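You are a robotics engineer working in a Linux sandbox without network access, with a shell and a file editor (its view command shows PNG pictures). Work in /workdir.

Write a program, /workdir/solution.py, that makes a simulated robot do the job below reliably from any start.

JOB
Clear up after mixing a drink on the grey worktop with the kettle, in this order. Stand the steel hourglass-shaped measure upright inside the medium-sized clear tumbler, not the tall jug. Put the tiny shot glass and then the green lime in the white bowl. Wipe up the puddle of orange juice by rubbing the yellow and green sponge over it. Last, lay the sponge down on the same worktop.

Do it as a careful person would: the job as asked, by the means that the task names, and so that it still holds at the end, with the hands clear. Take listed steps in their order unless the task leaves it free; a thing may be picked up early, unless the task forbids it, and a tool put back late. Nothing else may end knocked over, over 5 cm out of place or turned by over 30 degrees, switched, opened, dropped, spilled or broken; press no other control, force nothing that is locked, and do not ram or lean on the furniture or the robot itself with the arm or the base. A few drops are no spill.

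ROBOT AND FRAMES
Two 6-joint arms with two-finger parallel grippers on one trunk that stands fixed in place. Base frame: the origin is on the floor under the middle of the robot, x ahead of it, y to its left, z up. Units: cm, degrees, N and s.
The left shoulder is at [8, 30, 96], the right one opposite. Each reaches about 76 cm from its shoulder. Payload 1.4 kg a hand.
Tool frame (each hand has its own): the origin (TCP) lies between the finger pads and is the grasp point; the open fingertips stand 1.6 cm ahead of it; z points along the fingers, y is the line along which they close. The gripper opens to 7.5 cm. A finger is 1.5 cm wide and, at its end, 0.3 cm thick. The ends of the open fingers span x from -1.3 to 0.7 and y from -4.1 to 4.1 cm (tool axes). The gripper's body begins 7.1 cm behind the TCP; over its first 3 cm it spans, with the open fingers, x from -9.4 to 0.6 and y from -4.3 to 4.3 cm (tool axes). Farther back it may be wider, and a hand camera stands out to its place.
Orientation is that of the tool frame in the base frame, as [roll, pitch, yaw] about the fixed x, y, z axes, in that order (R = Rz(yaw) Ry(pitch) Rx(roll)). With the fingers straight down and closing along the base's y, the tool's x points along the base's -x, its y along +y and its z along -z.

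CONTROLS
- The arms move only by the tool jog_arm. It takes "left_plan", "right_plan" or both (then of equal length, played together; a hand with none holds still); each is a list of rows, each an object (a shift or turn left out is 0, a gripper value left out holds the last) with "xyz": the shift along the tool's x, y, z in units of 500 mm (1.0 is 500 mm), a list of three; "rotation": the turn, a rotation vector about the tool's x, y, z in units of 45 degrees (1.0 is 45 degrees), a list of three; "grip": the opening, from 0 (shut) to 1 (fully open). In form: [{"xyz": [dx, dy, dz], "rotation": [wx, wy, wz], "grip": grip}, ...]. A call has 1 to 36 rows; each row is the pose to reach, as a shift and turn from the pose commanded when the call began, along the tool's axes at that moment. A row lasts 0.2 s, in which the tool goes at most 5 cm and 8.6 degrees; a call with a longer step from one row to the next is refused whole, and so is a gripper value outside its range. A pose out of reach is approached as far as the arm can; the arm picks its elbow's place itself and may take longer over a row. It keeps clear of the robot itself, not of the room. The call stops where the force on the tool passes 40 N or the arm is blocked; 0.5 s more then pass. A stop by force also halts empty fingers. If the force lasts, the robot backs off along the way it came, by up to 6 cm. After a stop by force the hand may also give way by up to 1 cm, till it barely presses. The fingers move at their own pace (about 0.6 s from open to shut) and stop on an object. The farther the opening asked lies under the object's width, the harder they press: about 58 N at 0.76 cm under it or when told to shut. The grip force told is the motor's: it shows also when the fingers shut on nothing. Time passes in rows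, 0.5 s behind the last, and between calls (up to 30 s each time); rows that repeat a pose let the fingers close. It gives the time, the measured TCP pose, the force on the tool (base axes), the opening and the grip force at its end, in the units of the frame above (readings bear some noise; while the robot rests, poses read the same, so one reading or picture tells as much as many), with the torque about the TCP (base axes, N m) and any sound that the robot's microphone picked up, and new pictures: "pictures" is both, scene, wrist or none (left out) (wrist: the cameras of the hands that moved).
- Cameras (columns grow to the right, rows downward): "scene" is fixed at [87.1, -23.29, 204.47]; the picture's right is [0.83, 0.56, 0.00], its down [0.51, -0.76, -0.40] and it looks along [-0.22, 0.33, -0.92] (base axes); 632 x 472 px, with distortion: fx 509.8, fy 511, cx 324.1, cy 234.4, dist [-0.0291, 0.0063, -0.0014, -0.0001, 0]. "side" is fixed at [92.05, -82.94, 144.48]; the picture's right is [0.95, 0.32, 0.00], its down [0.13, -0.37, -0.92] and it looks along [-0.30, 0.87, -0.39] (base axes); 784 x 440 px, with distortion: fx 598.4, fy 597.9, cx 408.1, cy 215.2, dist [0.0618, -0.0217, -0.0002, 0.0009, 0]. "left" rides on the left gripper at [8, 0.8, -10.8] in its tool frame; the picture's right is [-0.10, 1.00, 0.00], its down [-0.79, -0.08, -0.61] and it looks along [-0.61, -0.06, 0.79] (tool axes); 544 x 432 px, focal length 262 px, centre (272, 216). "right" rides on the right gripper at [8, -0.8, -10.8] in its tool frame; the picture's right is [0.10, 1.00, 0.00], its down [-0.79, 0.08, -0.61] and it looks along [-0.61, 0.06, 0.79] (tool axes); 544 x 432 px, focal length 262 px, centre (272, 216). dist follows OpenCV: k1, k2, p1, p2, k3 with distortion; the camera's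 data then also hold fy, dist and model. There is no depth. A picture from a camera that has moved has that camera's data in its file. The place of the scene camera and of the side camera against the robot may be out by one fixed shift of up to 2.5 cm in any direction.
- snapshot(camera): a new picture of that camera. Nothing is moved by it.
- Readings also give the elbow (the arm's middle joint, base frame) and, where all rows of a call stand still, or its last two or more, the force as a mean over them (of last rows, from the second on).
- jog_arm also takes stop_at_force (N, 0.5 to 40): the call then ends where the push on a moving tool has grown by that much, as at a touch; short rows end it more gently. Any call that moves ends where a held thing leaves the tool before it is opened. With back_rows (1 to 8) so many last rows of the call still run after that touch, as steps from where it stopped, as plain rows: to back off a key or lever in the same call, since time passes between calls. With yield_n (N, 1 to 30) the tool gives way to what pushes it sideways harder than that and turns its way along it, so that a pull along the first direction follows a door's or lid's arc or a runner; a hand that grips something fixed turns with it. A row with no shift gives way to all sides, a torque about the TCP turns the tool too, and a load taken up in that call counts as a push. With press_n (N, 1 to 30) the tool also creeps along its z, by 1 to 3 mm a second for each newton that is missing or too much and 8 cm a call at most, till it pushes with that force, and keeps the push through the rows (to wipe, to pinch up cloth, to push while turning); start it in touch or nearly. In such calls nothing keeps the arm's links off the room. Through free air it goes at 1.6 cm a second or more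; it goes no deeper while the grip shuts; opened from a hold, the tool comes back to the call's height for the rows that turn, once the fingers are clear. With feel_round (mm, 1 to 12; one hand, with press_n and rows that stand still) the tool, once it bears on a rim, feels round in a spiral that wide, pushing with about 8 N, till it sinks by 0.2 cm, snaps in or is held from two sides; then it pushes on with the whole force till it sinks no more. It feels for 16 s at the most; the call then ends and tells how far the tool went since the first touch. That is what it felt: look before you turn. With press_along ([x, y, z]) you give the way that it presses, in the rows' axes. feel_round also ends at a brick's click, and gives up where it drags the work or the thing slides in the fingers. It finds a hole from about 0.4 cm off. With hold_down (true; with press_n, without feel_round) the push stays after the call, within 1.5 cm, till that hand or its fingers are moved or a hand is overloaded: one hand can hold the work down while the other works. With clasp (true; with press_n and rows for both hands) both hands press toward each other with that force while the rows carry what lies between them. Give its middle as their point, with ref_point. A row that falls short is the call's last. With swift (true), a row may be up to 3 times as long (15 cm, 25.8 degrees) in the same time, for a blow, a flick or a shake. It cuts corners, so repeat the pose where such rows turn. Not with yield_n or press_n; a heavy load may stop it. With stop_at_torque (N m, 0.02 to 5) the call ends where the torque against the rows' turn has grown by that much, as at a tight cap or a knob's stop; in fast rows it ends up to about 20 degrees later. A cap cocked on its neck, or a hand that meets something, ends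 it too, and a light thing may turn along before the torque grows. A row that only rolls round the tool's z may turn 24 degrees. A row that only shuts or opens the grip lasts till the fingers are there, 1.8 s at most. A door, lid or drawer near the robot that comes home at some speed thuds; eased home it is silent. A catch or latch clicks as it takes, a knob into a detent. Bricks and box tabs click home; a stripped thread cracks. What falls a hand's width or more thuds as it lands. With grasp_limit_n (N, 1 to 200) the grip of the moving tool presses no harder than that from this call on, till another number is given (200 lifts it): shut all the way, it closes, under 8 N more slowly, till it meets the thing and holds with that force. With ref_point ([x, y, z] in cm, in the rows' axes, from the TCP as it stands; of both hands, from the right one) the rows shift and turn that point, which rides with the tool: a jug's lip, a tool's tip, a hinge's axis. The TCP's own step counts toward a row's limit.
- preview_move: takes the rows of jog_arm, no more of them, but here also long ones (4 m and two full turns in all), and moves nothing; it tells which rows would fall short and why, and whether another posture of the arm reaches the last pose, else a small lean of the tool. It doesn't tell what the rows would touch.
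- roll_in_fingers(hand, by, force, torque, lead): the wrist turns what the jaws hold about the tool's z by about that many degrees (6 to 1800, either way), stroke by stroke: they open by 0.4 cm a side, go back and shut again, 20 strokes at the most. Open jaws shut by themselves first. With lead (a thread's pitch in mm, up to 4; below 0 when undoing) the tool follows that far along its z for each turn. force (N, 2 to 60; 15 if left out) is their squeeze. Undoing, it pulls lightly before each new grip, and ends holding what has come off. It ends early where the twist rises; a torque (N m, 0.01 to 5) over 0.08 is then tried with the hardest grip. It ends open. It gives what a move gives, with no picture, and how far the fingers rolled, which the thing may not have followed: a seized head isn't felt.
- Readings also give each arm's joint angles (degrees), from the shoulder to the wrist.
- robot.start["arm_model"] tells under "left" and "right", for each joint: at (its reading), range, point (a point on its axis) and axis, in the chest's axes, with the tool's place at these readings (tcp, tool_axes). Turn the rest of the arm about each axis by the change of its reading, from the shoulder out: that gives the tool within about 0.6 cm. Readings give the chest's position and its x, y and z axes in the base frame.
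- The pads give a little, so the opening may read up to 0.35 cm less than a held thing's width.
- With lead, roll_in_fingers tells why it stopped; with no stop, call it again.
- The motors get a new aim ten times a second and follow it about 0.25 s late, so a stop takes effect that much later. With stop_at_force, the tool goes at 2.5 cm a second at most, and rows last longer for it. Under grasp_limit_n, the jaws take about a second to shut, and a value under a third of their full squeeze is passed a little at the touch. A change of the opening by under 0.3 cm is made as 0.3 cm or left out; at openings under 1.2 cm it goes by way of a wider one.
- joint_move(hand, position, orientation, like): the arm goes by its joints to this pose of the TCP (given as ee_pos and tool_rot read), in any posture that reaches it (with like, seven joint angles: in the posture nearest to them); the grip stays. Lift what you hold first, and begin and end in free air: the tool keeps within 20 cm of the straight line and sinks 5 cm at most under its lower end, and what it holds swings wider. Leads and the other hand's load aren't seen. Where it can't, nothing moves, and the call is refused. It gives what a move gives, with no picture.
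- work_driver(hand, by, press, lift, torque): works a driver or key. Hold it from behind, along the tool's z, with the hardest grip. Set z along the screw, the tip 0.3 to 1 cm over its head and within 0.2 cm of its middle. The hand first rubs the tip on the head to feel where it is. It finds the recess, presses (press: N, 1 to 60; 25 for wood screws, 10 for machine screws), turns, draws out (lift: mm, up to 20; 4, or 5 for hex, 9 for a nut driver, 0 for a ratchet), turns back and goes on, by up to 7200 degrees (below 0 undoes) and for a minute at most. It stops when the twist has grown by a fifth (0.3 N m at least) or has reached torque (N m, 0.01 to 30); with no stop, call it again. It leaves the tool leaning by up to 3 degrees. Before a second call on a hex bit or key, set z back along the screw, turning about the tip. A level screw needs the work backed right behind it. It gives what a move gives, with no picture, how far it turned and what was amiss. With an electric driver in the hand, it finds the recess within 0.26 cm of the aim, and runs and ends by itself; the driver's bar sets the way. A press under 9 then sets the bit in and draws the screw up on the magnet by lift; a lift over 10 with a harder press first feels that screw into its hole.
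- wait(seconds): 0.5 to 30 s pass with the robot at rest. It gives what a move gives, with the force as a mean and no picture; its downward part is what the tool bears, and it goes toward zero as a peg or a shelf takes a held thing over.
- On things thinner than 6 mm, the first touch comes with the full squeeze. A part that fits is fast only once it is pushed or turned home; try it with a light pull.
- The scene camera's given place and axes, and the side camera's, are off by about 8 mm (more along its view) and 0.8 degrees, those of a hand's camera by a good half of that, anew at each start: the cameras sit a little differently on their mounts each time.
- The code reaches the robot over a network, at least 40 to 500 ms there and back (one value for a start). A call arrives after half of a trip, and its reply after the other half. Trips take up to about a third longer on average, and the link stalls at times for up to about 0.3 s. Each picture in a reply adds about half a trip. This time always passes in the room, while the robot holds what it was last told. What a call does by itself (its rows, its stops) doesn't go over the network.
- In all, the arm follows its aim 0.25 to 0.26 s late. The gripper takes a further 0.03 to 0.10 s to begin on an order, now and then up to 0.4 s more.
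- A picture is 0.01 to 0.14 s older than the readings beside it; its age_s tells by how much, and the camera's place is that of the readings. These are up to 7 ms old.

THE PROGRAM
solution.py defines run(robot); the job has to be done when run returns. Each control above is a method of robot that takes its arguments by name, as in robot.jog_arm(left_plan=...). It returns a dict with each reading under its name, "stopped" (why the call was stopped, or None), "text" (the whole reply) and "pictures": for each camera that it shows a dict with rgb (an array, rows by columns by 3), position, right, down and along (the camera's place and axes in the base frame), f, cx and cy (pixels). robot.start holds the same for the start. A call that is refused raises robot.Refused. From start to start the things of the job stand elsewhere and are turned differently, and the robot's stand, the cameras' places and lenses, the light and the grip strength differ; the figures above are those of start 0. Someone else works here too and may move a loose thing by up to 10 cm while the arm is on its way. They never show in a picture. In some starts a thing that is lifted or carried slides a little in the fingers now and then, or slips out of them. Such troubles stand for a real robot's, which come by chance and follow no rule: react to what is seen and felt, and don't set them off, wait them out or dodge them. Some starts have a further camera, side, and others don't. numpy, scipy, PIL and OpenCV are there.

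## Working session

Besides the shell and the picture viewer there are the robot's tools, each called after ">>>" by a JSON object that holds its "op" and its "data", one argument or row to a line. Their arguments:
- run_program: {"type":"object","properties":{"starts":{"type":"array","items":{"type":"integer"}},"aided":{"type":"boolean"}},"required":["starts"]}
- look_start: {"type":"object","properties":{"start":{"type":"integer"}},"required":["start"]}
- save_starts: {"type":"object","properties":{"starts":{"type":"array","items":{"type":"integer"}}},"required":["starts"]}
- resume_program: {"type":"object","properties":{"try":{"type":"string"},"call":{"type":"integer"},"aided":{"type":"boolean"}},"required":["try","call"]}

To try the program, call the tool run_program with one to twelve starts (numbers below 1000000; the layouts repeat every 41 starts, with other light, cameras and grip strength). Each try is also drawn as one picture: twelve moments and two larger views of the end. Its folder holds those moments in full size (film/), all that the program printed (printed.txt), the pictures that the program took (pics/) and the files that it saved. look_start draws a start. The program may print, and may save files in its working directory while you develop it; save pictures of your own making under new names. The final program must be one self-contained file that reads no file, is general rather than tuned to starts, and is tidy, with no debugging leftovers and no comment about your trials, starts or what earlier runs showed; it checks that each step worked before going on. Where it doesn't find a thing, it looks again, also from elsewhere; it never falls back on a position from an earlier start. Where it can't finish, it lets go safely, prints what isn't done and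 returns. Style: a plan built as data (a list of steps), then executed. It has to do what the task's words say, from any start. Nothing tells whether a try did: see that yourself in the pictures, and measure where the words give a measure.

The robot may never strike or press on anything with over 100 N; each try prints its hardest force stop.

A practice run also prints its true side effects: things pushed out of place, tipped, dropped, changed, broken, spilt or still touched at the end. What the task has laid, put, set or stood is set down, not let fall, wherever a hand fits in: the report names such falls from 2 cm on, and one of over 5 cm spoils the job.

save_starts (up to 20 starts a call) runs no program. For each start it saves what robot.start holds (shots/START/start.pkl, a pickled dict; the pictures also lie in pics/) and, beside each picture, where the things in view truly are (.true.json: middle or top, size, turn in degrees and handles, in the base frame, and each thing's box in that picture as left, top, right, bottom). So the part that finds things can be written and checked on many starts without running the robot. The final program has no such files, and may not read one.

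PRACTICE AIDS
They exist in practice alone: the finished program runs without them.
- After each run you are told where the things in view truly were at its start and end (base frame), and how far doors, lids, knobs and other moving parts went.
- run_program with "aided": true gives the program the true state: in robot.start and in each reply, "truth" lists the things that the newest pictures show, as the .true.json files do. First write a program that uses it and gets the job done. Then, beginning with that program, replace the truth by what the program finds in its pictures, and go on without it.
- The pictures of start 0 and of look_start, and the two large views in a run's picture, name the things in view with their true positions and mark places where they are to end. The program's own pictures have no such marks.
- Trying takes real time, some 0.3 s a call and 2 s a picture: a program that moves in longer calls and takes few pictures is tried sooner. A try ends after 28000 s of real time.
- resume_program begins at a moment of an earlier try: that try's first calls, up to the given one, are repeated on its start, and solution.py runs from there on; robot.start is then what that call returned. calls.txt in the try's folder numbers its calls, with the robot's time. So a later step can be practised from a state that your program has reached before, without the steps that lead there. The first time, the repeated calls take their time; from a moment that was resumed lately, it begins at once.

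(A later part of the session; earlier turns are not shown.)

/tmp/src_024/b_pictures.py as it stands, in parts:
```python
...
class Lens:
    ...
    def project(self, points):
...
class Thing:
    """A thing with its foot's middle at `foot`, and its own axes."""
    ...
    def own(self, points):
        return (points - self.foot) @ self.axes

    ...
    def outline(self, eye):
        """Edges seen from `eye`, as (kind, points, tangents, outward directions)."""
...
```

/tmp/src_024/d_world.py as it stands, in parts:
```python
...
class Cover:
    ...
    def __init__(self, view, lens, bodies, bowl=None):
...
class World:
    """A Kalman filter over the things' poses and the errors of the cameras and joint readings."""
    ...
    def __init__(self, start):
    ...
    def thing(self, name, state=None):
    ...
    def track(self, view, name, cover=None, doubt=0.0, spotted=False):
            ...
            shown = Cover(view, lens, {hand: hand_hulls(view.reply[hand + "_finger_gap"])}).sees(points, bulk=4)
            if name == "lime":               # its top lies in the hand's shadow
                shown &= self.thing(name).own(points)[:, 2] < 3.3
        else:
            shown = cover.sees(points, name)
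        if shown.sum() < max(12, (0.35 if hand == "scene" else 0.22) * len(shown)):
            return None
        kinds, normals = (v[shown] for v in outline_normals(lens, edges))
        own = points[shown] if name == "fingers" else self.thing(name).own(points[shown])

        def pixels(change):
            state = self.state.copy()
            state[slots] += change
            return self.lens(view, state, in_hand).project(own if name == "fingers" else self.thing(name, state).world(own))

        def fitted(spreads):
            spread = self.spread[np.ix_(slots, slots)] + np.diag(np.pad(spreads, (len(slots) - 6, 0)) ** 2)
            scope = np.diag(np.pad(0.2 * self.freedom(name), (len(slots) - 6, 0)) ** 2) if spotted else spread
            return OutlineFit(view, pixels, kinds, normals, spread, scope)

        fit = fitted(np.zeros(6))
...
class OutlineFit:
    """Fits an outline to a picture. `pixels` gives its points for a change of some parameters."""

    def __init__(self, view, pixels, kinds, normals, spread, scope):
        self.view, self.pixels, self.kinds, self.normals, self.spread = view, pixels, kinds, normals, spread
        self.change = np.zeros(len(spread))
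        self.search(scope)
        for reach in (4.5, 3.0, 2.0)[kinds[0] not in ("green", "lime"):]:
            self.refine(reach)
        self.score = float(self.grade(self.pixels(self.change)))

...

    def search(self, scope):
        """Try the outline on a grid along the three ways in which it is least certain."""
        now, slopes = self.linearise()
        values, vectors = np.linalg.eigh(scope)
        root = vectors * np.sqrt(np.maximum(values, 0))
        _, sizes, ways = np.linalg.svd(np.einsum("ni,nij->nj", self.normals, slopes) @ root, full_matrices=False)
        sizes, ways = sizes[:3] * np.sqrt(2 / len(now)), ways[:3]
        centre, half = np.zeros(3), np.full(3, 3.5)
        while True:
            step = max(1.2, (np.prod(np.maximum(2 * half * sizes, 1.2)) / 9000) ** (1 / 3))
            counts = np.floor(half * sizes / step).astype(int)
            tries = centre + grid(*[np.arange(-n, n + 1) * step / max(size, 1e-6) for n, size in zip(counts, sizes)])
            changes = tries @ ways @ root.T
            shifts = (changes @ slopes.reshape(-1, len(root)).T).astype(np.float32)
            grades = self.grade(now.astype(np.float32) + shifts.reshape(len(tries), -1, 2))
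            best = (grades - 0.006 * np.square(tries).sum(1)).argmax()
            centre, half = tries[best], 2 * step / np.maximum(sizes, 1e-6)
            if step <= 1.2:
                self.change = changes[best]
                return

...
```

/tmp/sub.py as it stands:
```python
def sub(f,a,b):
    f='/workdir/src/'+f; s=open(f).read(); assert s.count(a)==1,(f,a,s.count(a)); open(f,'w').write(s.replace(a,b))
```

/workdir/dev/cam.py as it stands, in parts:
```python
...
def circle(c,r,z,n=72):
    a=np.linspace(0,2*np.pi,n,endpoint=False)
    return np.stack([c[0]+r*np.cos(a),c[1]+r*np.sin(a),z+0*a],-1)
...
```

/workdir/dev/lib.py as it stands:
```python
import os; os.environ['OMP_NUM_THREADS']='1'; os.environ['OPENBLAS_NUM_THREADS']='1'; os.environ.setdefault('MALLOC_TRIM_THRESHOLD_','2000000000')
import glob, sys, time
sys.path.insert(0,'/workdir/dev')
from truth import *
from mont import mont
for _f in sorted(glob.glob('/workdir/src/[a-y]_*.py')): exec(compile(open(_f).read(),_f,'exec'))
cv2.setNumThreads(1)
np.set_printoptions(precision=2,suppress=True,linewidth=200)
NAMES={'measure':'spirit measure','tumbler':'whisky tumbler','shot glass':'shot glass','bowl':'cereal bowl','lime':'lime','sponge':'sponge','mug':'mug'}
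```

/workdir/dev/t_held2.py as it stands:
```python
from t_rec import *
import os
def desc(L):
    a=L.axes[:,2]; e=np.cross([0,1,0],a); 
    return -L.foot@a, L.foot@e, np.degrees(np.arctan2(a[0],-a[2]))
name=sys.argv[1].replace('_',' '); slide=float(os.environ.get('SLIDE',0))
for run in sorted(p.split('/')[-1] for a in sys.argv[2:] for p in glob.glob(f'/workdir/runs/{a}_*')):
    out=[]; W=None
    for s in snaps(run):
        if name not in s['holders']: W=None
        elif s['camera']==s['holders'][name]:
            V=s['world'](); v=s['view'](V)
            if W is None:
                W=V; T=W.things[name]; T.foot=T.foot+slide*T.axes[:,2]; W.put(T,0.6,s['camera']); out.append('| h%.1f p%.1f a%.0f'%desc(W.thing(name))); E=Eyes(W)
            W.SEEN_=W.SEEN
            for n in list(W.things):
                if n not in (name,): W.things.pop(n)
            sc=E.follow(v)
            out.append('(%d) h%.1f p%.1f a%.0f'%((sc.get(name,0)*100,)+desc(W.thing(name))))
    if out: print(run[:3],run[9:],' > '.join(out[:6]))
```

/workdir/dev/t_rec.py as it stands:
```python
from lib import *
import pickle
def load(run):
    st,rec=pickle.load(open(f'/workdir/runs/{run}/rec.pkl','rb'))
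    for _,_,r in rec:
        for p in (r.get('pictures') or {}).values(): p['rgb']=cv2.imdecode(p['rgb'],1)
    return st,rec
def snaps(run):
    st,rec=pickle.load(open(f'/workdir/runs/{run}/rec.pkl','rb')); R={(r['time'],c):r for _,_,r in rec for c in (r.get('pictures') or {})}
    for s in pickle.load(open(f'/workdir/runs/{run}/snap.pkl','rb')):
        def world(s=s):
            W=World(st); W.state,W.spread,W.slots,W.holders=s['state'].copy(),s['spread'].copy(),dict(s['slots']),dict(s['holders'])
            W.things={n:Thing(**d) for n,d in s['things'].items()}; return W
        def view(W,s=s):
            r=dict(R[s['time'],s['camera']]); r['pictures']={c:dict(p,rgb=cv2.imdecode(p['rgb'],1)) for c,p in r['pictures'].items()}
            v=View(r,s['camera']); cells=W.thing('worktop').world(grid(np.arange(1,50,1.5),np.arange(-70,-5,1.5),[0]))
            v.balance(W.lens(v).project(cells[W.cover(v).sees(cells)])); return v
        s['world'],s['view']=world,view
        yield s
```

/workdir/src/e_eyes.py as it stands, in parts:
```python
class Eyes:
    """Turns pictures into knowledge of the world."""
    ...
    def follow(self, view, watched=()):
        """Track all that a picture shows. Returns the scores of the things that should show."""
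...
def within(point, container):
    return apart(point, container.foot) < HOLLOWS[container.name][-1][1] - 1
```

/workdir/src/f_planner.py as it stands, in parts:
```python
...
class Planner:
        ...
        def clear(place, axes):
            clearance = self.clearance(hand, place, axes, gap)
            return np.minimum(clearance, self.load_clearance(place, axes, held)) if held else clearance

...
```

```bash
cd /workdir; cat > dev/t_61.py <<'E'
from t_rec import *
run=sys.argv[1]; ns=[int(a) for a in sys.argv[2:]]
tiles=[]
for s in snaps(run):
    if s['n'] in ns:
        W=s['world'](); v=s['view'](W)
        im=np.ascontiguousarray(v.reply['pictures'][v.camera]['rgb'][...,::-1]).copy()
        im=cv2.resize(im,None,fx=2,fy=2,interpolation=cv2.INTER_CUBIC)
        raw=im.copy()
        for n in W.holders:
            lens=W.lens(v,in_hand=True); T=W.thing(n); print(s['n'],T.foot,T.axes[:,2])
            for sl,col in ((0,(0,0,255)),(1.2,(0,255,0))):
                U=Thing(n,T.foot-sl*T.axes[:,2],T.axes)
                P=np.vstack([e[1] for e in U.outline(lens.place)])
                for p in lens.project(P): cv2.circle(im,tuple(int(x) for x in np.round((p+.25)*16)),10,col,-1,cv2.LINE_AA,3)
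        tiles.append(np.vstack([raw[300:864,250:850],im[300:864,250:850]]))
cv2.imwrite('/workdir/v/m.png',np.hstack(tiles))
E
cd dev; python3 t_61.py 026_start61 18 19 21
```

```text
19 [ 3.28 -0.03  2.62] [-0.79  0.01 -0.61]
21 [0.48 0.02 0.53] [-0.79  0.01 -0.62]
```

View /workdir/v/m.png

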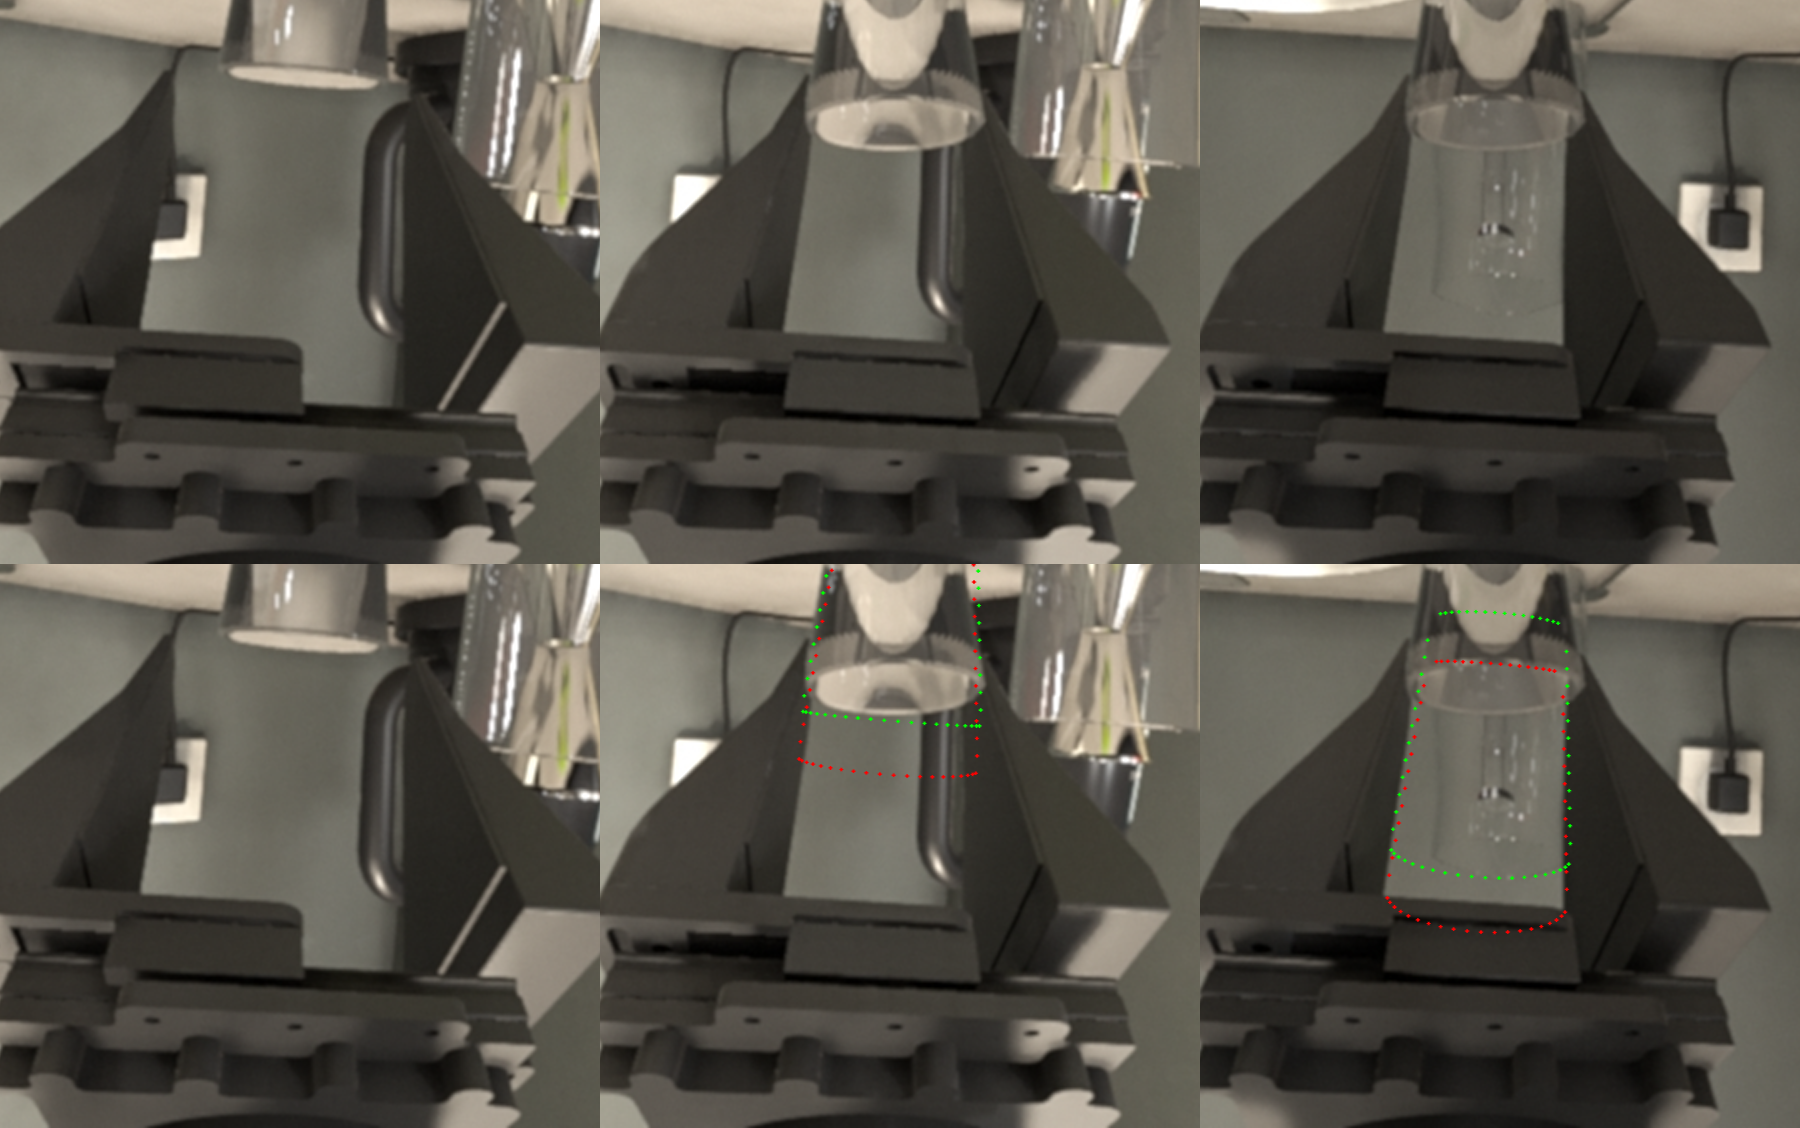

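```bash
cd /workdir; cat src/c_overhead.py; cat dev/t_margin.py; cat dev/lib.py | head -30; ls runs/*/snap.pkl | wc -l; ls runs/*/snap.pkl | cut -d/ -f2 | cut -c1-3 | sort | uniq -c | tr '\n' ' '
```

```text
# ------------------------------------------------------------------------- finding things from above

class Overhead:
    """A picture redrawn as a plan of the worktop, and the finders that work on such plans."""

    STEP = 0.25
    MARGIN = 3.0

    def __init__(self, view, lens, worktop):
        self.view, self.lens, self.worktop = view, lens, worktop
        self.xs = np.arange(-self.MARGIN, WORKTOP[0], self.STEP)
        self.ys = np.arange(-WORKTOP[1] - self.MARGIN, 0, self.STEP)
        self.cells = worktop.world(grid(self.xs, self.ys, [0])).reshape(len(self.xs), len(self.ys), 3)

    def plan(self, name, height):
        return sample(self.view.maps[name], self.lens.project(self.cells + UP * height))

    def circles(self, name, height, radii, count=24):
        """For each direction in turn, plans of the values that lie at these radii from each cell."""
        fine = self.STEP / 2
        pad = int(max(radii) / fine) + 2
        xs, ys = (v[0] + fine * np.arange(-pad, 2 * len(v) + pad) for v in (self.xs, self.ys))
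        pixels = self.lens.project(self.worktop.world(grid(xs[::4], ys[::4], [height])))
        pixels = pixels.reshape(len(xs[::4]), len(ys[::4]), 2).astype(np.float32)
        pixels = cv2.warpAffine(pixels, np.eye(2, 3) * 4, (len(ys), len(xs)), borderMode=cv2.BORDER_REPLICATE)
        plan = cv2.remap(self.view.maps[name], pixels, None, cv2.INTER_CUBIC, borderMode=cv2.BORDER_REPLICATE)
        for spoke in compass(round_angles(count)):
            shifts = pad + np.round(np.outer(radii, spoke[:2]) / fine).astype(int)
            yield [plan[i:i + 2 * len(self.xs):2, j:j + 2 * len(self.ys):2] for i, j in shifts]

    def ring_scores(self, name, base=0.0):
        """How well each cell does as the middle of a round thing whose foot stands `base` high."""
        height = base + PROFILES[name][-1][0]

        def mean(values):
            total = count = 0
            for count, value in enumerate(values, 1):
                total = total + np.clip(value, -1, 1)
            return total / count

        if name == "tumbler":
            return mean((np.minimum(a, c) - b) / 0.06 for a, b, c in self.circles("light", height, (3.3, 3.85, 4.4)))
        if name == "shot glass":
            return mean((np.minimum(a, d) - np.minimum(b, c)) / 0.15
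                        for a, b, c, d in self.circles("light", height, (1.2, 1.95, 2.15, 2.85)))
        if name == "measure":
            step = mean((b - a) / 0.4 for a, b in self.circles("light", height, (1.65, 2.6)))
            plan = self.plan("light", height)
            dark = cv2.erode(blur(plan, 2), disc(5))
            glint = cv2.dilate(cv2.morphologyEx(self.plan("light", height - 3), cv2.MORPH_TOPHAT, disc(6)), disc(4))
            return 0.5 * step + 0.25 * np.clip(-dark / 0.4 - 1.5, -1, 1) + 0.25 * np.clip(glint / 0.4 - 1, -1, 1)
        if name == "bowl":
            return mean(np.minimum(b - c, a + 0.15) / 0.15 for a, b, c in self.circles("light", height, (5, 7.1, 7.9)))
        if name == "mug":
            cream = mean(2 * a - 1 for a, in self.circles("cream", height, (3.4,)))
            return (cream + mean((b - a) / 0.15 for a, b in self.circles("light", height, (2.9, 3.7)))) / 2
        ring = mean(np.clip(np.minimum(b - a - 0.2, -0.9 - a) / 0.3, 0, 1)
                    for a, b in self.circles("light", 2.3, (8.4, 9.4), 48))
        return ring + mean((-0.4 - a) / 0.3 for a, in self.circles("light", height, (4.5,))) / 2 - 0.5

    def best_ring(self, name, free, shunned, base=0.0):
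        """The likeliest foot of a round thing among the `free` cells, and its score."""
        own = self.worktop.own(self.cells)
        free = free & (own[..., 0] > 0) & (own[..., 0] < WORKTOP[0] - 8) & (own[..., 1] > -WORKTOP[1] - 1) & (own[..., 1] < -2)
        scores = np.where(free, blur(self.ring_scores(name, base), 0.6), -1)
        for foot in shunned:
            scores[apart(self.cells, foot) < 3] -= 0.25
        best = np.unravel_index(scores.argmax(), scores.shape)
        return self.cells[best] + UP * base, float(scores[best])

    def darkened(self, earlier, free):
        """The `free` cells, some way apart, that have darkened since an earlier picture; the most darkened first."""
        change = blur(sample(earlier.maps["light"] - self.view.maps["light"], self.lens.project(self.cells + 2 * UP)), 5) * free
        while change.max() > 0.05:
            cell = self.cells[np.unravel_index(change.argmax(), change.shape)]
            change[apart(self.cells, cell) < 4] = 0
            yield cell

    def handle_yaw(self, name, foot):
        """The direction in which the mug's or the kettle's handle stands out."""
        yaws = round_angles(72)
        spots = {"mug": [(0, 6.6, z) for z in (3.5, 5, 6.5, 8)],
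                 "kettle": [(0, 11.7, z) for z in (9, 13, 17)] + [(SWITCH, r, 4) for r in (10.5, 11, 11.5)]}[name]
        pixels = self.lens.project(np.stack([foot + compass(yaws + a) * r + UP * z for a, r, z in spots], 1))
        if name == "mug":
            values = sample(self.view.maps["cream"], pixels)
        else:
            values = np.clip(-sample(self.view.maps["light"], pixels), 0, 0.8)
        beside = np.maximum(np.roll(values, 3, 0), np.roll(values, -3, 0))
        return yaws[(values - 0.7 * beside).mean(1).argmax()]

    def blobs(self, colour, height, level=0.5):
        """Patches of a colour, largest first, as (area, cells, border)."""
        mask = (blur(self.plan(colour, height), 0.7) > level).astype(np.uint8)
        found = []
        for contour in cv2.findContours(mask, cv2.RETR_EXTERNAL, cv2.CHAIN_APPROX_NONE)[0]:
            filled = cv2.drawContours(np.zeros_like(mask), [contour], 0, 1, -1) > 0
            found.append((filled.sum() * self.STEP ** 2, self.cells[filled],
                          self.cells[contour[:, 0, 1], contour[:, 0, 0]]))
        return sorted(found, key=lambda blob: -blob[0])

    def find_blob(self, name, base=0.0):
        """The foot and the long direction of the lime or the sponge, or None."""
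        colour, height, low, high = {"lime": ("lime", LIME[2], 12, 32), "sponge": ("green", 2 * SPONGE[2], 30, 70)}[name]
        for area, cells, _ in self.blobs(colour, base + height):
            if low < area < high:
                long = np.linalg.eigh(np.cov(cells[:, :2].T))[1][:, 1]
                return cells.mean(0) + UP * base, bearing(long)
        return None

    def find_puddle(self):
        """The middle of the puddle and its border (anticlockwise, about the middle), or None."""
        for area, cells, border in self.blobs("orange", 0.0)[:1]:
            if area > 5:
                middle = cells.mean(0)
                border = sum(np.roll(border - middle, k, 0) for k in (-1, 0, 1)) / 3
                if np.cross(border, np.roll(border, -1, 0))[:, 2].sum() < 0:
                    border = border[::-1]
                out = np.cross(unit(np.roll(border, -2, 0) - np.roll(border, 2, 0)), UP)
                return middle, (border + out * self.STEP / 2)[::2]
        return None


def find_worktop(view, lens):
    """The worktop's front corner at the wall and its turn, from its front, back and side edges."""
    depth, width = WORKTOP

    def strength(points, out):
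        pixels = lens.project(points)
        edge = view.edge("bright", pixels, unit(lens.project(points + out) - pixels))
        return (edge / (1 + abs(edge)) * view.shows(pixels)).mean(-1)

    best = (-np.inf,)
    fronts, sides = np.arange(22, 65, 0.25), np.arange(20, 85, 0.25)
    for yaw in np.arange(-8, 8.1, 0.5):
        axes = turn(UP * yaw)
        lines = grid(fronts, np.linspace(-15, 30, 30), [TOP]).reshape(len(fronts), -1, 3) @ axes.T
        x = strength(lines, -axes[:, 0]) + strength(lines + depth * axes[:, 0], axes[:, 0])
        front = fronts[x.argmax()]
        lines = grid(sides, front + np.linspace(2, 0.6 * depth, 24), [TOP])[:, [1, 0, 2]]
        y = strength(lines.reshape(len(sides), -1, 3) @ axes.T, axes[:, 1])
        y += 0.3 * (sides - sides[0]) / np.ptp(sides)
        if x.max() + y.max() > best[0]:
            best = (x.max() + y.max(), axes @ [front, sides[y.argmax()], TOP], yaw)
    return best[1:]


from t_rec import *
import glob,sys
runs=sorted(r.split('/')[-2] for r in glob.glob('/workdir/runs/*/snap.pkl') if r.split('/')[-2][:3]>='014')
if len(sys.argv)>1: runs=[r for r in runs if any(a in r for a in sys.argv[1:])]
_best=Overhead.best_ring; LOG={}
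def best(self,name,free,shunned,base=0.0):
    f,s=_best(self,name,free,shunned,base)
    f2,s2=_best(self,name,free&(apart(self.cells,f)>radius(name)*1.0+0.5),shunned,base)
    if base==0: LOG[name]=(f,s,f2,s2)
    return f,s
Overhead.best_ring=best
for run in runs:
    s=next(snaps(run)); W=s['world'](); v=s['view'](W); E=Eyes(W); E.follow(v); LOG.clear()
    E.find(v,list(Eyes.ORDER),{})
    print(f'{run:14}',' | '.join(f'{n[:3]} {x[1]:.2f}/{x[3]:.2f}'+(f'!{x[0][:2].round(0)}{x[2][:2].round(0)}' if x[1]-x[3]<0.2 or x[1]<Eyes.FOUND[n]+.08 else '') for n,x in LOG.items()),flush=True)
import os; os.environ['OMP_NUM_THREADS']='1'; os.environ['OPENBLAS_NUM_THREADS']='1'; os.environ.setdefault('MALLOC_TRIM_THRESHOLD_','2000000000')
import glob, sys, time
sys.path.insert(0,'/workdir/dev')
from truth import *
from mont import mont
for _f in sorted(glob.glob('/workdir/src/[a-y]_*.py')): exec(compile(open(_f).read(),_f,'exec'))
cv2.setNumThreads(1)
np.set_printoptions(precision=2,suppress=True,linewidth=200)
NAMES={'measure':'spirit measure','tumbler':'whisky tumbler','shot glass':'shot glass','bowl':'cereal bowl','lime':'lime','sponge':'sponge','mug':'mug'}
87
     12 014      12 015      12 018      12 019      12 020       3 023       6 024       6 025      12 026 
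```

```bash
cd /workdir; cat > dev/t_jumps.py <<'E'
from t_rec import *
runs=sorted(r.split('/')[-2] for r in glob.glob('/workdir/runs/*/snap.pkl'))
runs=[r for r in runs if any(a in r for a in sys.argv[1:])]
FITS=[]
_i=OutlineFit.__init__
def init(self,*a,**k): _i(self,*a,**k); FITS.append(self)
OutlineFit.__init__=init
_t=World.track
def track(self,view,name,cover=None,doubt=0.0,spotted=False):
    FITS.clear(); before=name in self.things and self.thing(name)
    s=_t(self,view,name,cover,doubt,spotted)
    if len(FITS)==2 and s==FITS[1].score and s!=FITS[0].score:
        d=self.thing(name).foot-before.foot; home=Eyes.HOMES.get(name); ah=name not in self.holders and home in self.things and within(before.middle,self.thing(home))
        print(CUR,view.camera,name,'HELD' if name in self.holders else 'home' if ah else 'free',f'd{doubt} {FITS[0].score:.2f}->{s:.2f} jump {np.linalg.norm(d):.1f}',FITS[1].change[-6:].round(1),flush=True)
    return s
World.track=track
for run in runs:
    for s in snaps(run):
        if not s['watched'] and s['camera'] not in s['holders'].values(): continue
        CUR=f"{run} #{s['n']}"
        W=s['world'](); v=s['view'](W); Eyes(W).follow(v,s['watched'])
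E
cd dev; export MALLOC_TRIM_THRESHOLD_=2000000000 MALLOC_MMAP_THRESHOLD_=2000000000; (timeout 550 python3 t_jumps.py 018_ 019_ 023_ 024_ > /tmp/j1.txt 2>&1 &  timeout 550 python3 t_jumps.py 020_ 026_ 015_ > /tmp/j2.txt 2>&1; wait); cat /tmp/j1.txt /tmp/j2.txt | grep HELD | cut -c1-120; echo; cat /tmp/j1.txt /tmp/j2.txt | grep -v HELD | cut -c1-80 | awk '$NF!=""' | grep -v "jump 0\.[0-9]"
```

```text
018_start14 #23 left shot glass HELD d1.0 0.39->0.63 jump 0.7 [ 0.6  0.  -0.   0.  -1.9  0. ]
018_start17 #29 right lime HELD d1.0 0.02->0.54 jump 0.8 [ 0.4 -0.   0.7  0.  -1.2  0. ]
018_start17 #30 right lime HELD d1.0 0.00->0.54 jump 0.8 [ 0.4 -0.   0.7  0.  -1.2  0. ]
018_start18 #23 right shot glass HELD d1.0 0.22->0.60 jump 1.2 [-0.1  0.   1.2  0.   1.3  0. ]
018_start18 #24 right shot glass HELD d1.0 -0.02->0.64 jump 0.9 [ 0.1 -0.   0.9  0.   4.3  0. ]
018_start19 #23 right shot glass HELD d1.0 -0.14->0.64 jump 1.3 [-0.2  0.   1.3  0.  -4.   0. ]
018_start19 #24 right shot glass HELD d1.0 -0.19->0.61 jump 1.3 [-0.3  0.   1.3  0.  -5.1  0. ]
018_start20 #21 right shot glass HELD d1.0 0.22->0.56 jump 0.8 [ 0.3 -0.   0.7  0.  -2.4  0. ]
018_start20 #22 right shot glass HELD d1.0 0.19->0.58 jump 0.8 [ 0.3 -0.   0.7  0.  -1.9  0. ]
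018_start24 #21 right shot glass HELD d1.0 0.40->0.64 jump 0.9 [-0.6  0.   0.4  0.   3.3  0. ]
018_start24 #22 right shot glass HELD d1.0 0.24->0.46 jump 1.5 [ 1.  -0.   0.8  0.  -3.7  0. ]
018_start27 #33 right shot glass HELD d1.0 -0.24->0.62 jump 1.6 [ 0.2 -0.   1.6  0.   0.1  0. ]
018_start27 #34 right shot glass HELD d1.0 -0.21->0.60 jump 1.6 [ 0.2 -0.   1.6  0.   0.2  0. ]
018_start50 #15 left measure HELD d1.0 0.48->0.69 jump 1.0 [-0.5 -0.1  0.3  0.   2.9  0. ]
018_start50 #24 right shot glass HELD d1.0 0.17->0.45 jump 0.7 [-0.5  0.   0.   0.   2.2  0. ]
019_start29 #21 left shot glass HELD d1.0 0.13->0.54 jump 1.1 [ 0.6  0.   0.8  0.  -1.9  0. ]
019_start29 #22 left shot glass HELD d1.0 0.04->0.47 jump 1.2 [ 0.6 -0.   0.8  0.  -3.8  0. ]
019_start33 #22 left shot glass HELD d1.0 -0.14->0.52 jump 0.9 [-0.1  0.   0.9  0.  -4.8  0. ]
019_start37 #21 right shot glass HELD d1.0 0.07->0.57 jump 2.3 [-0.2  0.  -2.3  0.   2.2  0. ]
019_start38 #29 right lime HELD d2.0 -0.00->0.53 jump 1.2 [ 0.8  0.1  0.4  0.  -5.5  0. ]
019_start39 #29 right lime HELD d1.0 0.01->0.57 jump 0.8 [ 0.3 -0.   0.7  0.  -0.7  0. ]
019_start87 #22 right shot glass HELD d1.0 0.35->0.56 jump 0.5 [-0.6  0.   0.   0.  -1.8  0. ]
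019_start91 #23 right shot glass HELD d1.0 0.22->0.58 jump 0.9 [-0.3 -0.   0.8  0.   1.1  0. ]
019_start91 #24 right shot glass HELD d1.0 0.25->0.52 jump 0.9 [-0.2 -0.1  0.8  0.   1.9  0. ]
023_start53 #13 left measure HELD d1.0 -0.29->0.64 jump 1.6 [-0.3 -0.  -1.6  0.  -2.3  0. ]
024_start128 #53 left shot glass HELD d1.0 0.53->0.75 jump 0.6 [-0.3 -0.   0.6  0.  -3.   0. ]
015_start14 #14 left measure HELD d1.0 0.38->0.60 jump 0.7 [ 0.1 -0.   0.6  0.  -2.1  0. ]
015_start22 #21 left shot glass HELD d1.0 -0.00->0.48 jump 1.1 [-0.3  0.   1.1  0.  -6.   0. ]
015_start22 #22 left shot glass HELD d1.0 0.01->0.47 jump 0.8 [0.1 0.  0.8 0.  1.7 0. ]
015_start46 #47 left lime HELD d1.0 0.42->0.62 jump 1.0 [ 0.7 -0.   0.5  0.  -2.9  0. ]
015_start47 #30 right lime HELD d1.0 0.00->0.58 jump 0.8 [ 0.4  0.   0.7  0.  -1.5  0. ]
020_start51 #21 left shot glass HELD d1.0 0.27->0.49 jump 1.0 [-0.3 -0.  -0.3  0.   8.   0. ]
026_start61 #19 right shot glass HELD d1.0 0.22->0.48 jump 3.5 [ 0.   0.   3.5  0.  -0.6  0. ]
026_start61 #33 right shot glass HELD d2.0 0.21->0.59 jump 1.3 [-1.1 -0.2  0.8  0.   3.4  0. ]

018_start18 #34 scene shot glass home d1.0 -0.21->0.45 jump 2.3 [-0.8  2.1  0.  
018_start18 #44 scene shot glass home d1.0 0.44->0.60 jump 3.4 [ 2.7  2.   0.   
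018_start23 #37 scene shot glass home d1.0 0.12->0.72 jump 1.4 [-0.   1.4  0.   
018_start24 #31 scene lime home d1.0 0.49->0.56 jump 2.1 [-2.   0.3 -0.2  0.   0
018_start26 #5 right measure free d1.0 0.18->0.44 jump 1.7 [-1.6 -0.3  0.   0.  
018_start26 #7 scene measure free d1.0 0.35->0.77 jump 1.8 [1.8 0.4 0.  0.  0.  
019_start33 #31 scene shot glass home d1.0 -0.01->0.73 jump 1.1 [-1.1 -0.1  0.  
019_start38 #31 scene shot glass home d1.0 -0.07->0.70 jump 2.4 [-2.3 -0.6  0.  
023_start128 #38 scene lime home d1.0 0.17->0.68 jump 3.3 [ 0.9  3.2 -0.2  0.   
023_start128 #38 scene shot glass home d1.0 0.07->0.59 jump 1.2 [ 0.6  1.1  0.  
023_start49 #7 scene measure free d1.0 0.33->0.47 jump 1.8 [ 0.8 -1.6  0.   0.  
024_start128 #43 left measure home d1.0 -0.05->0.47 jump 1.7 [-1.7 -0.2  0.   0.
024_start128 #55 scene measure home d1.0 0.52->0.86 jump 1.6 [1.5 0.5 0.  0.  0.
024_start49 #7 scene measure free d1.0 0.33->0.47 jump 1.8 [ 0.8 -1.6  0.   0.  
024_start53 #22 scene bowl free d1.0 0.05->0.59 jump 1.5 [ 0.6 -1.3  0.   0.   0
024_start53 #27 right shot glass free d1.0 -0.36->0.45 jump 2.5 [-2.  -1.5  0.  
024_start53 #32 scene shot glass free d1.0 -0.12->0.47 jump 2.4 [ 1.9  1.5  0.  
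024_start53 #55 scene lime home d1.0 0.06->0.69 jump 3.6 [  3.6   0.1  -0.1   0.
024_start53 #55 scene shot glass home d1.0 0.05->0.63 jump 2.0 [ 1.6 -1.2  0.   
015_start11 #34 left bowl free d1.0 0.12->0.54 jump 1.0 [ 0.7 -0.8  0.   0.   0.
015_start11 #35 scene bowl free d1.0 -0.07->0.84 jump 1.1 [-0.8  0.8  0.   0.   
015_start14 #16 scene shot glass free d1.0 0.24->0.47 jump 2.3 [ 2.3  0.2  0.   
015_start14 #20 scene shot glass free d1.0 0.10->0.66 jump 2.9 [2.4 1.6 0.  0.  
015_start14 #22 scene shot glass free d1.0 0.12->0.83 jump 2.9 [-2.4 -1.6  0.   
015_start14 #23 scene shot glass free d1.0 0.18->0.64 jump 2.7 [ 1.6  2.2  0.   
015_start14 #25 scene shot glass free d1.0 0.12->0.83 jump 2.7 [-1.6 -2.2  0.   
015_start14 #26 scene shot glass free d1.0 0.15->0.68 jump 2.9 [ 1.9  2.2  0.   
015_start14 #28 scene shot glass free d1.0 0.16->0.83 jump 2.9 [-1.9 -2.2  0.   
015_start14 #29 scene shot glass free d1.0 0.10->0.67 jump 2.7 [ 2.2  1.6  0.   
015_start14 #31 scene shot glass free d1.0 0.12->0.83 jump 2.7 [-2.2 -1.6  0.   
015_start14 #32 scene shot glass free d1.0 0.18->0.65 jump 2.7 [2.3 1.4 0.  0.  
015_start17 #35 scene shot glass free d1.0 0.06->0.84 jump 2.5 [-2.2 -1.2  0.   
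015_start17 #37 scene shot glass free d1.0 0.07->0.78 jump 2.5 [ 2.2  1.2  0.   
015_start17 #38 scene shot glass free d1.0 0.11->0.86 jump 2.7 [-2.6 -0.8  0.   
015_start17 #40 scene shot glass free d1.0 0.08->0.78 jump 2.7 [ 2.6  0.8  0.   
015_start17 #41 scene shot glass free d1.0 0.12->0.84 jump 2.5 [-2.3 -0.9  0.   
015_start17 #43 scene shot glass free d1.0 0.08->0.78 jump 2.5 [ 2.3  0.9  0.   
015_start17 #44 scene shot glass free d1.0 0.11->0.85 jump 2.4 [-2.2 -1.   0.   
015_start17 #46 scene shot glass free d1.0 0.09->0.78 jump 2.4 [ 2.2  1.   0.   
015_start17 #47 scene shot glass free d1.0 0.10->0.83 jump 2.6 [-2.3 -1.2  0.   
015_start17 #49 scene shot glass free d1.0 0.08->0.78 jump 2.6 [ 2.3  1.2  0.   
015_start17 #50 scene shot glass free d1.0 0.09->0.82 jump 2.5 [-2.3 -1.   0.   
015_start30 #19 scene shot glass free d1.0 0.43->0.71 jump 3.3 [2.9 1.6 0.  0.  
015_start30 #21 scene shot glass free d1.0 0.17->0.78 jump 3.2 [-2.8 -1.6  0.   
015_start30 #23 scene shot glass free d1.0 0.27->0.71 jump 2.6 [2.3 1.2 0.  0.  
015_start30 #44 scene sponge free d1.0 0.40->0.74 jump 1.2 [-0.3 -1.2  0.   0.  
015_start30 #44 scene shot glass home d1.0 -0.09->0.47 jump 2.7 [ 2.7  0.5  0.  
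015_start30 #50 scene bowl free d1.0 -0.25->0.57 jump 2.4 [-2.3  0.7  0.   0.   
015_start30 #63 scene shot glass free d1.0 0.47->0.54 jump 1.2 [0.7 1.  0.  0.  
015_start46 #28 scene shot glass free d1.0 0.14->0.66 jump 3.7 [ 1.4 -3.4  0.   
015_start46 #30 scene shot glass free d1.0 0.26->0.75 jump 3.7 [-1.3  3.4  0.   
015_start46 #31 scene shot glass free d1.0 0.20->0.65 jump 3.5 [-0.2  3.4  0.   
015_start46 #33 scene shot glass free d1.0 0.05->0.75 jump 3.3 [ 0.1 -3.3  0.   
015_start48 #19 scene shot glass free d1.0 0.31->0.61 jump 3.6 [-3.5 -0.4  0.   
015_start48 #20 scene shot glass free d1.0 0.19->0.74 jump 3.5 [3.5 0.4 0.  0.  
020_start128 #37 right tumbler free d1.0 0.30->0.64 jump 3.0 [-1.3  2.7  0.   0.
020_start128 #39 scene tumbler free d1.0 0.21->0.82 jump 2.8 [ 1.1 -2.6  0.   0.
020_start128 #57 right tumbler free d1.0 0.29->0.57 jump 2.8 [-0.8  2.7  0.   0.
020_start128 #59 scene tumbler free d1.0 0.40->0.82 jump 2.7 [ 0.7 -2.6  0.   0.
020_start43 #5 right measure free d1.0 0.06->0.46 jump 1.8 [-1.8  0.   0.   0.  
020_start43 #6 right measure free d1.0 0.35->0.61 jump 1.5 [ 1.5 -0.3  0.   0.  
020_start89 #5 right measure free d1.0 -0.01->0.57 jump 1.2 [-1.2  0.2  0.   0. 
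026_start56 #31 scene shot glass home d1.0 0.42->0.56 jump 3.7 [ 3.7  0.2  0.   
026_start58 #40 scene shot glass home d1.0 -0.04->0.54 jump 1.6 [-1.6  0.   0.  
026_start61 #30 scene lime free d1.0 0.25->0.72 jump 1.3 [  0.9  -1.    0.    0.
026_start61 #30 scene sponge free d1.0 0.18->0.73 jump 1.7 [  1.    1.4   0.    
026_start63 #23 scene measure home d1.0 0.28->0.87 jump 1.4 [ 1.3  0.5  0.   0. 
026_start63 #23 scene tumbler free d1.0 0.74->0.85 jump 1.2 [ 1.1  0.4  0.   0. 
026_start66 #7 scene measure free d1.0 0.59->0.79 jump 4.3 [ 4.   1.8  0.   0.  
```

```bash
cd /workdir; for r in 018_start19 018_start27 019_start33 019_start29 018_start18 019_start91; do echo $r; grep -E "held|grip 35" runs/$r/log.txt | grep -v "mea[0-9-]* pud\|^.*left mea" | cut -c1-170 | sed -e 's/J\[[^]]*\]//' | head -9; done
```

```text
018_start19
 25 grip 35 {'grip': 0.0} gaps 4.18 7.51 34.2 0.1 
 47 grip 35 {'grip': 0.0} gaps 4.96 4.41 0.0 30.4 
  #21 right sho59 mea41 tum61   held [3.0 -0.0 2.4][-42.3 0.1 -38.7]
  #23 right sho71 bow80 wor60 mea24 tum67   held [3.1 -0.0 2.3][-43.2 0.1 -37.7]
  #24 right sho66 bow81 wor60 mea29 tum66   held [3.2 -0.0 2.3][-43.3 0.1 -37.5]
  #30 right lim59 pud65 bow81 mea33 tum31 sho-8   held [1.6 0.0 2.5][-33.8 -0.0 -46.3]
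  #32 right lim52 bow71 wor69 sho15   held [1.6 0.0 2.5][-33.8 -0.0 -46.3]
  #33 right lim55 bow71 wor67 sho21   held [1.5 0.0 2.6][-33.4 -0.0 -46.5]
  #39 right pud70 bow89 mea21 tum51   held [1.3 0.0 1.9][-32.7 -0.0 -47.1]
018_start27
 29 grip 35 {'grip': 0.0} gaps 4.06 7.49 31.4 0.0 
 69 grip 35 {'grip': 0.0} gaps 5.04 4.48 0.0 31.9 
  #31 right sho52 wor63 mea27 tum60   held [2.8 0.0 2.6][-38.8 -0.1 -42.1]
  #33 right sho64 bow71 wor73 mea0 tum62   held [2.9 0.0 2.6][-38.8 -0.1 -42.2]
  #34 right sho59 bow70 wor74 mea14 tum73   held [2.9 0.0 2.7][-38.8 -0.1 -42.2]
  #39 right lim51 mea22 tum63   held [1.8 -0.0 1.8][-40.5 0.1 -40.6]
  #41 right lim50 bow74 wor79 sho60   P[0.0 0.2 0.1 0.1 -0.1 -0.5] held [1.7 -0.0 2.0][-40.5 0.1 -40.5]
  #42 right lim47 bow75 wor76 sho61   held [1.7 -0.0 2.0][-40.4 0.1 -40.7]
  #47 right bow71 mea-20 tum61 sho40   held [1.3 -0.0 2.0][-28.8 0.1 -49.5]
019_start33
 25 grip 35 {'grip': 0.0} gaps 4.05 7.51 34.6 0.0 
 47 grip 35 {'grip': 0.0} gaps 4.49 7.51 30.1 0.1 
  #19 left sho60 bow91 wor72   held [3.0 0.0 2.7][-43.1 0.0 -37.8]
  #21 left sho59 bow74 wor70   P[-0.1 0.1 0.0 0.5 0.3 0.1] held [3.1 0.0 2.6][-43.4 0.0 -37.5]
  #22 left sho60 bow74 wor69   held [3.1 0.0 2.5][-43.4 0.0 -37.4]
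  #27 right lim47 mea32 tum21   held [1.7 0.0 1.9][-43.8 -0.4 -37.0]
  #29 right lim49 bow88 sho68   held [1.6 0.0 2.1][-43.6 -0.4 -37.2]
  #30 right lim53 bow87 sho65   held [1.6 0.0 2.1][-43.7 -0.4 -37.1]
  #35 right lim44 bow83 mea44 tum29 sho12   held [1.2 -0.0 1.9][-33.0 0.2 -46.8]
019_start29
 25 grip 35 {'grip': 0.0} gaps 4.11 7.5 32.4 0.1 
 48 grip 35 {'grip': 0.0} gaps 4.62 7.5 33.1 0.0 
  #19 left sho55 bow79 mea18 tum53   P[-0.1 -0.1 0.0 0.2 0.5 -0.1] held [2.8 0.0 3.1][-42.8 -0.4 -38.0]
  #21 left sho57 spo52 bow72   held [2.8 0.0 3.0][-42.9 -0.4 -37.9]
  #22 left sho54 spo52 bow65   P[-0.1 0.0 -0.0 0.5 0.2 0.3] held [2.9 0.0 3.0][-43.8 -0.4 -37.0]
  #27 left lim65 pud67 bow62 mea23 sho36   held [1.6 -0.0 2.1][-40.5 -0.0 -40.5]
  #29 left lim59 bow68 sho10   P[0.0 0.0 -0.1 0.5 0.1 -0.0] held [1.6 -0.0 2.1][-40.8 -0.0 -40.2]
  #30 left lim59 bow44 sho-28   P[-0.0 0.0 -0.3 0.3 0.8 -0.0] held [1.6 -0.0 2.2][-41.2 -0.0 -39.8]
  #36 right bow76 mea10 tum52 sho14   held [1.3 0.0 2.1][-32.6 -0.1 -47.1]
018_start18
 25 grip 35 {'grip': 0.0} gaps 4.13 7.49 32.2 0.1 
 51 grip 35 {'grip': 0.0} gaps 5.02 4.6 0.0 31.1 
  #21 right sho49 bow85 mea9 tum79   held [4.4 0.0 2.1][-49.5 -0.3 -28.8]
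  #23 right sho51 bow81 mea7 tum54   held [4.1 0.0 2.2][-49.9 -0.3 -28.2]
  #24 right sho68 bow76 wor76 mea22 tum71   held [4.3 0.0 2.2][-50.3 -0.3 -27.4]
  #30 right lim39 mea29 tum71   held [2.0 0.4 2.7][-40.6 -8.5 -39.6]
  #32 right lim50 bow77 mea61 tum72 sho22   held [1.4 0.4 3.3][-38.2 -8.5 -41.8]
  #33 right lim52 bow85 mea43 tum47 sho-15   held [1.3 0.4 3.5][-36.0 -8.5 -43.7]
  #39 right pud48 mea26 tum70   held [1.6 0.0 1.9][-36.6 -0.2 -44.1]
019_start91
 27 grip 35 {'grip': 0.0} gaps 4.28 7.5 31.7 0.0 
 53 grip 35 {'grip': 0.0} gaps 4.97 4.6 0.0 31.0 
  #21 right sho52 bow81 mea9 tum78   held [5.1 -0.0 2.9][-51.3 0.1 -25.6]
  #23 right sho58 bow88 mea40 tum50   held [5.0 -0.0 2.9][-51.2 0.1 -25.6]
  #24 right sho49 bow87 mea36 tum41   held [5.0 -0.0 2.9][-51.2 0.1 -25.8]
  #29 left lim59 pud73 spo54 bow27 wor40 mea22 tum44   held [1.8 -0.0 2.8][-40.3 0.1 -40.8]
  #31 left lim53 bow72 sho33   held [1.7 -0.0 2.8][-40.1 0.1 -40.9]
  #32 left lim52 bow77 sho32   held [1.7 -0.0 2.8][-40.0 0.1 -41.0]
  #37 left bow70   held [1.9 0.0 1.5][-44.0 -0.0 -36.7]
```

```bash
cd /tmp; rm -rf /tmp/src_026; cp -r /workdir/src /tmp/src_026; cat > e1.py <<'E'
from sub import sub
sub('d_world.py', '''            return OutlineFit(view, pixels, kinds, normals, spread, scope)
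''', '''            return OutlineFit(view, pixels, kinds, normals, spread, scope, ceiling)
''')
sub('d_world.py', '''        own = points[shown] if name == "fingers" else self.thing(name).own(points[shown])
''', '''        own = points[shown] if name == "fingers" else self.thing(name).own(points[shown])
        ceiling = np.full(len(slots), np.inf)
        if name in self.holders:             # a load slides down in the fingers, not up
            ceiling[-4] = 0.7
''')
sub('d_world.py', '''    def __init__(self, view, pixels, kinds, normals, spread, scope):''','''    def __init__(self, view, pixels, kinds, normals, spread, scope, ceiling):''')
sub('d_world.py', '''        self.search(scope)''','''        self.search(scope, ceiling)''')
sub('d_world.py', '''    def search(self, scope):
        """Try the outline on a grid along the three ways in which it is least certain."""''','''    def search(self, scope, ceiling):
        """Try the outline on a grid along the three ways in which it is least certain, up to a `ceiling`."""''')
sub('d_world.py', '''            best = (grades - 0.006 * np.square(tries).sum(1)).argmax()''','''            best = (grades - 0.006 * np.square(tries).sum(1) - (changes > ceiling).any(1)).argmax()''')
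E
python3 e1.py; cd /workdir/dev; python3 t_held2.py shot_glass 026 023 020 2>&1 | cut -c1-200
```

```text
020 132 | h6.2 p0.8 a-65 > (54) h6.3 p0.7 a-64 > (46) h6.2 p0.7 a-64 > (53) h6.2 p0.7 a-64
020 42 | h4.6 p0.1 a-45 > (58) h4.5 p0.4 a-45 > (61) h4.4 p0.4 a-45 > (68) h4.4 p0.3 a-45
020 43 | h5.1 p0.3 a-60 > (60) h5.1 p0.3 a-65 > (46) h5.1 p0.4 a-66 > (46) h5.1 p0.3 a-66
020 44 | h4.4 p-0.0 a-57 > (63) h3.9 p0.2 a-53 > (52) h3.8 p0.3 a-55 > (42) h3.8 p0.4 a-55
020 45 | h4.6 p-0.0 a-53 > (60) h4.5 p-0.1 a-54 > (56) h4.4 p-0.1 a-54 > (27) h4.4 p-0.1 a-54
020 51 | h5.1 p0.1 a-60 > (53) h4.9 p0.2 a-60 > (49) h5.2 p-0.1 a-68 > (21) h5.2 p-0.1 a-68
020 88 | h4.3 p-0.1 a-45 > (50) h3.8 p-0.2 a-46 > (71) h4.0 p-0.2 a-46 > (63) h4.0 p-0.1 a-46
020 89 | h6.2 p0.6 a-45 > (36) h6.1 p0.4 a-44 > (56) h6.0 p0.4 a-43 > (61) h6.0 p0.4 a-43
020 98 | h5.6 p0.8 a-62 > (61) h5.6 p0.6 a-63 > (55) h5.5 p0.6 a-62 > (55) h5.5 p0.5 a-61
023 128 | h6.7 p0.5 a-66 > (63) h6.2 p0.4 a-66 > (55) h6.2 p0.4 a-65 > (58) h6.2 p0.4 a-65
023 49 | h4.5 p0.1 a-53 > (54) h3.8 p-0.0 a-55 > (48) h3.8 p-0.0 a-54 > (47) h3.8 p-0.1 a-53
023 53 | h4.6 p-0.1 a-55 > (43) h4.5 p-0.0 a-51 > (63) h4.6 p-0.1 a-52 > (55) h4.6 p-0.1 a-53
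026 52 | h4.5 p0.1 a-49 > (48) h3.7 p-0.1 a-48 > (66) h3.6 p-0.2 a-48 > (65) h3.6 p-0.2 a-48
026 54 | h4.4 p-0.1 a-45 > (58) h3.8 p-0.1 a-44 > (69) h3.8 p-0.2 a-44 > (64) h3.8 p-0.2 a-44
026 55 | h4.5 p0.1 a-45 > (53) h4.3 p0.2 a-44 > (59) h4.3 p0.2 a-44 > (55) h4.3 p0.1 a-44
026 56 | h4.4 p0.0 a-40 > (56) h3.9 p-0.2 a-43 > (52) h3.7 p-0.2 a-42 > (51) h3.6 p-0.3 a-42
026 58 | h4.5 p0.1 a-40 > (60) h4.4 p-0.2 a-39 > (64) h4.3 p-0.2 a-40 > (64) h4.3 p-0.2 a-40
026 59 | h5.5 p0.1 a-60 > (67) h4.8 p0.1 a-58 > (67) h4.7 p0.1 a-57 > (66) h4.7 p0.1 a-58
026 60 | h4.2 p-0.0 a-52 > (60) h4.0 p-0.2 a-51 > (66) h4.1 p-0.2 a-52 > (47) h4.0 p-0.2 a-51
026 61 | h4.2 p0.1 a-52 > (21) h4.2 p0.1 a-52 > (12) h4.2 p0.1 a-52 > (40) h5.5 p0.0 a-52 > (36) h5.6 p0.1 a-53 > (47) h5.1 p0.2 a-41
026 63 | h4.1 p-0.1 a-50 > (56) h4.0 p-0.1 a-51 > (53) h4.0 p-0.2 a-51 > (53) h4.0 p-0.2 a-50
026 64 | h4.2 p-0.0 a-40 > (52) h4.0 p-0.1 a-39 > (62) h4.0 p-0.2 a-39 > (61) h4.0 p-0.2 a-39
026 65 | h4.7 p0.1 a-55 > (45) h4.5 p-0.1 a-57 > (60) h4.5 p-0.3 a-57 > (55) h4.5 p-0.2 a-58
```

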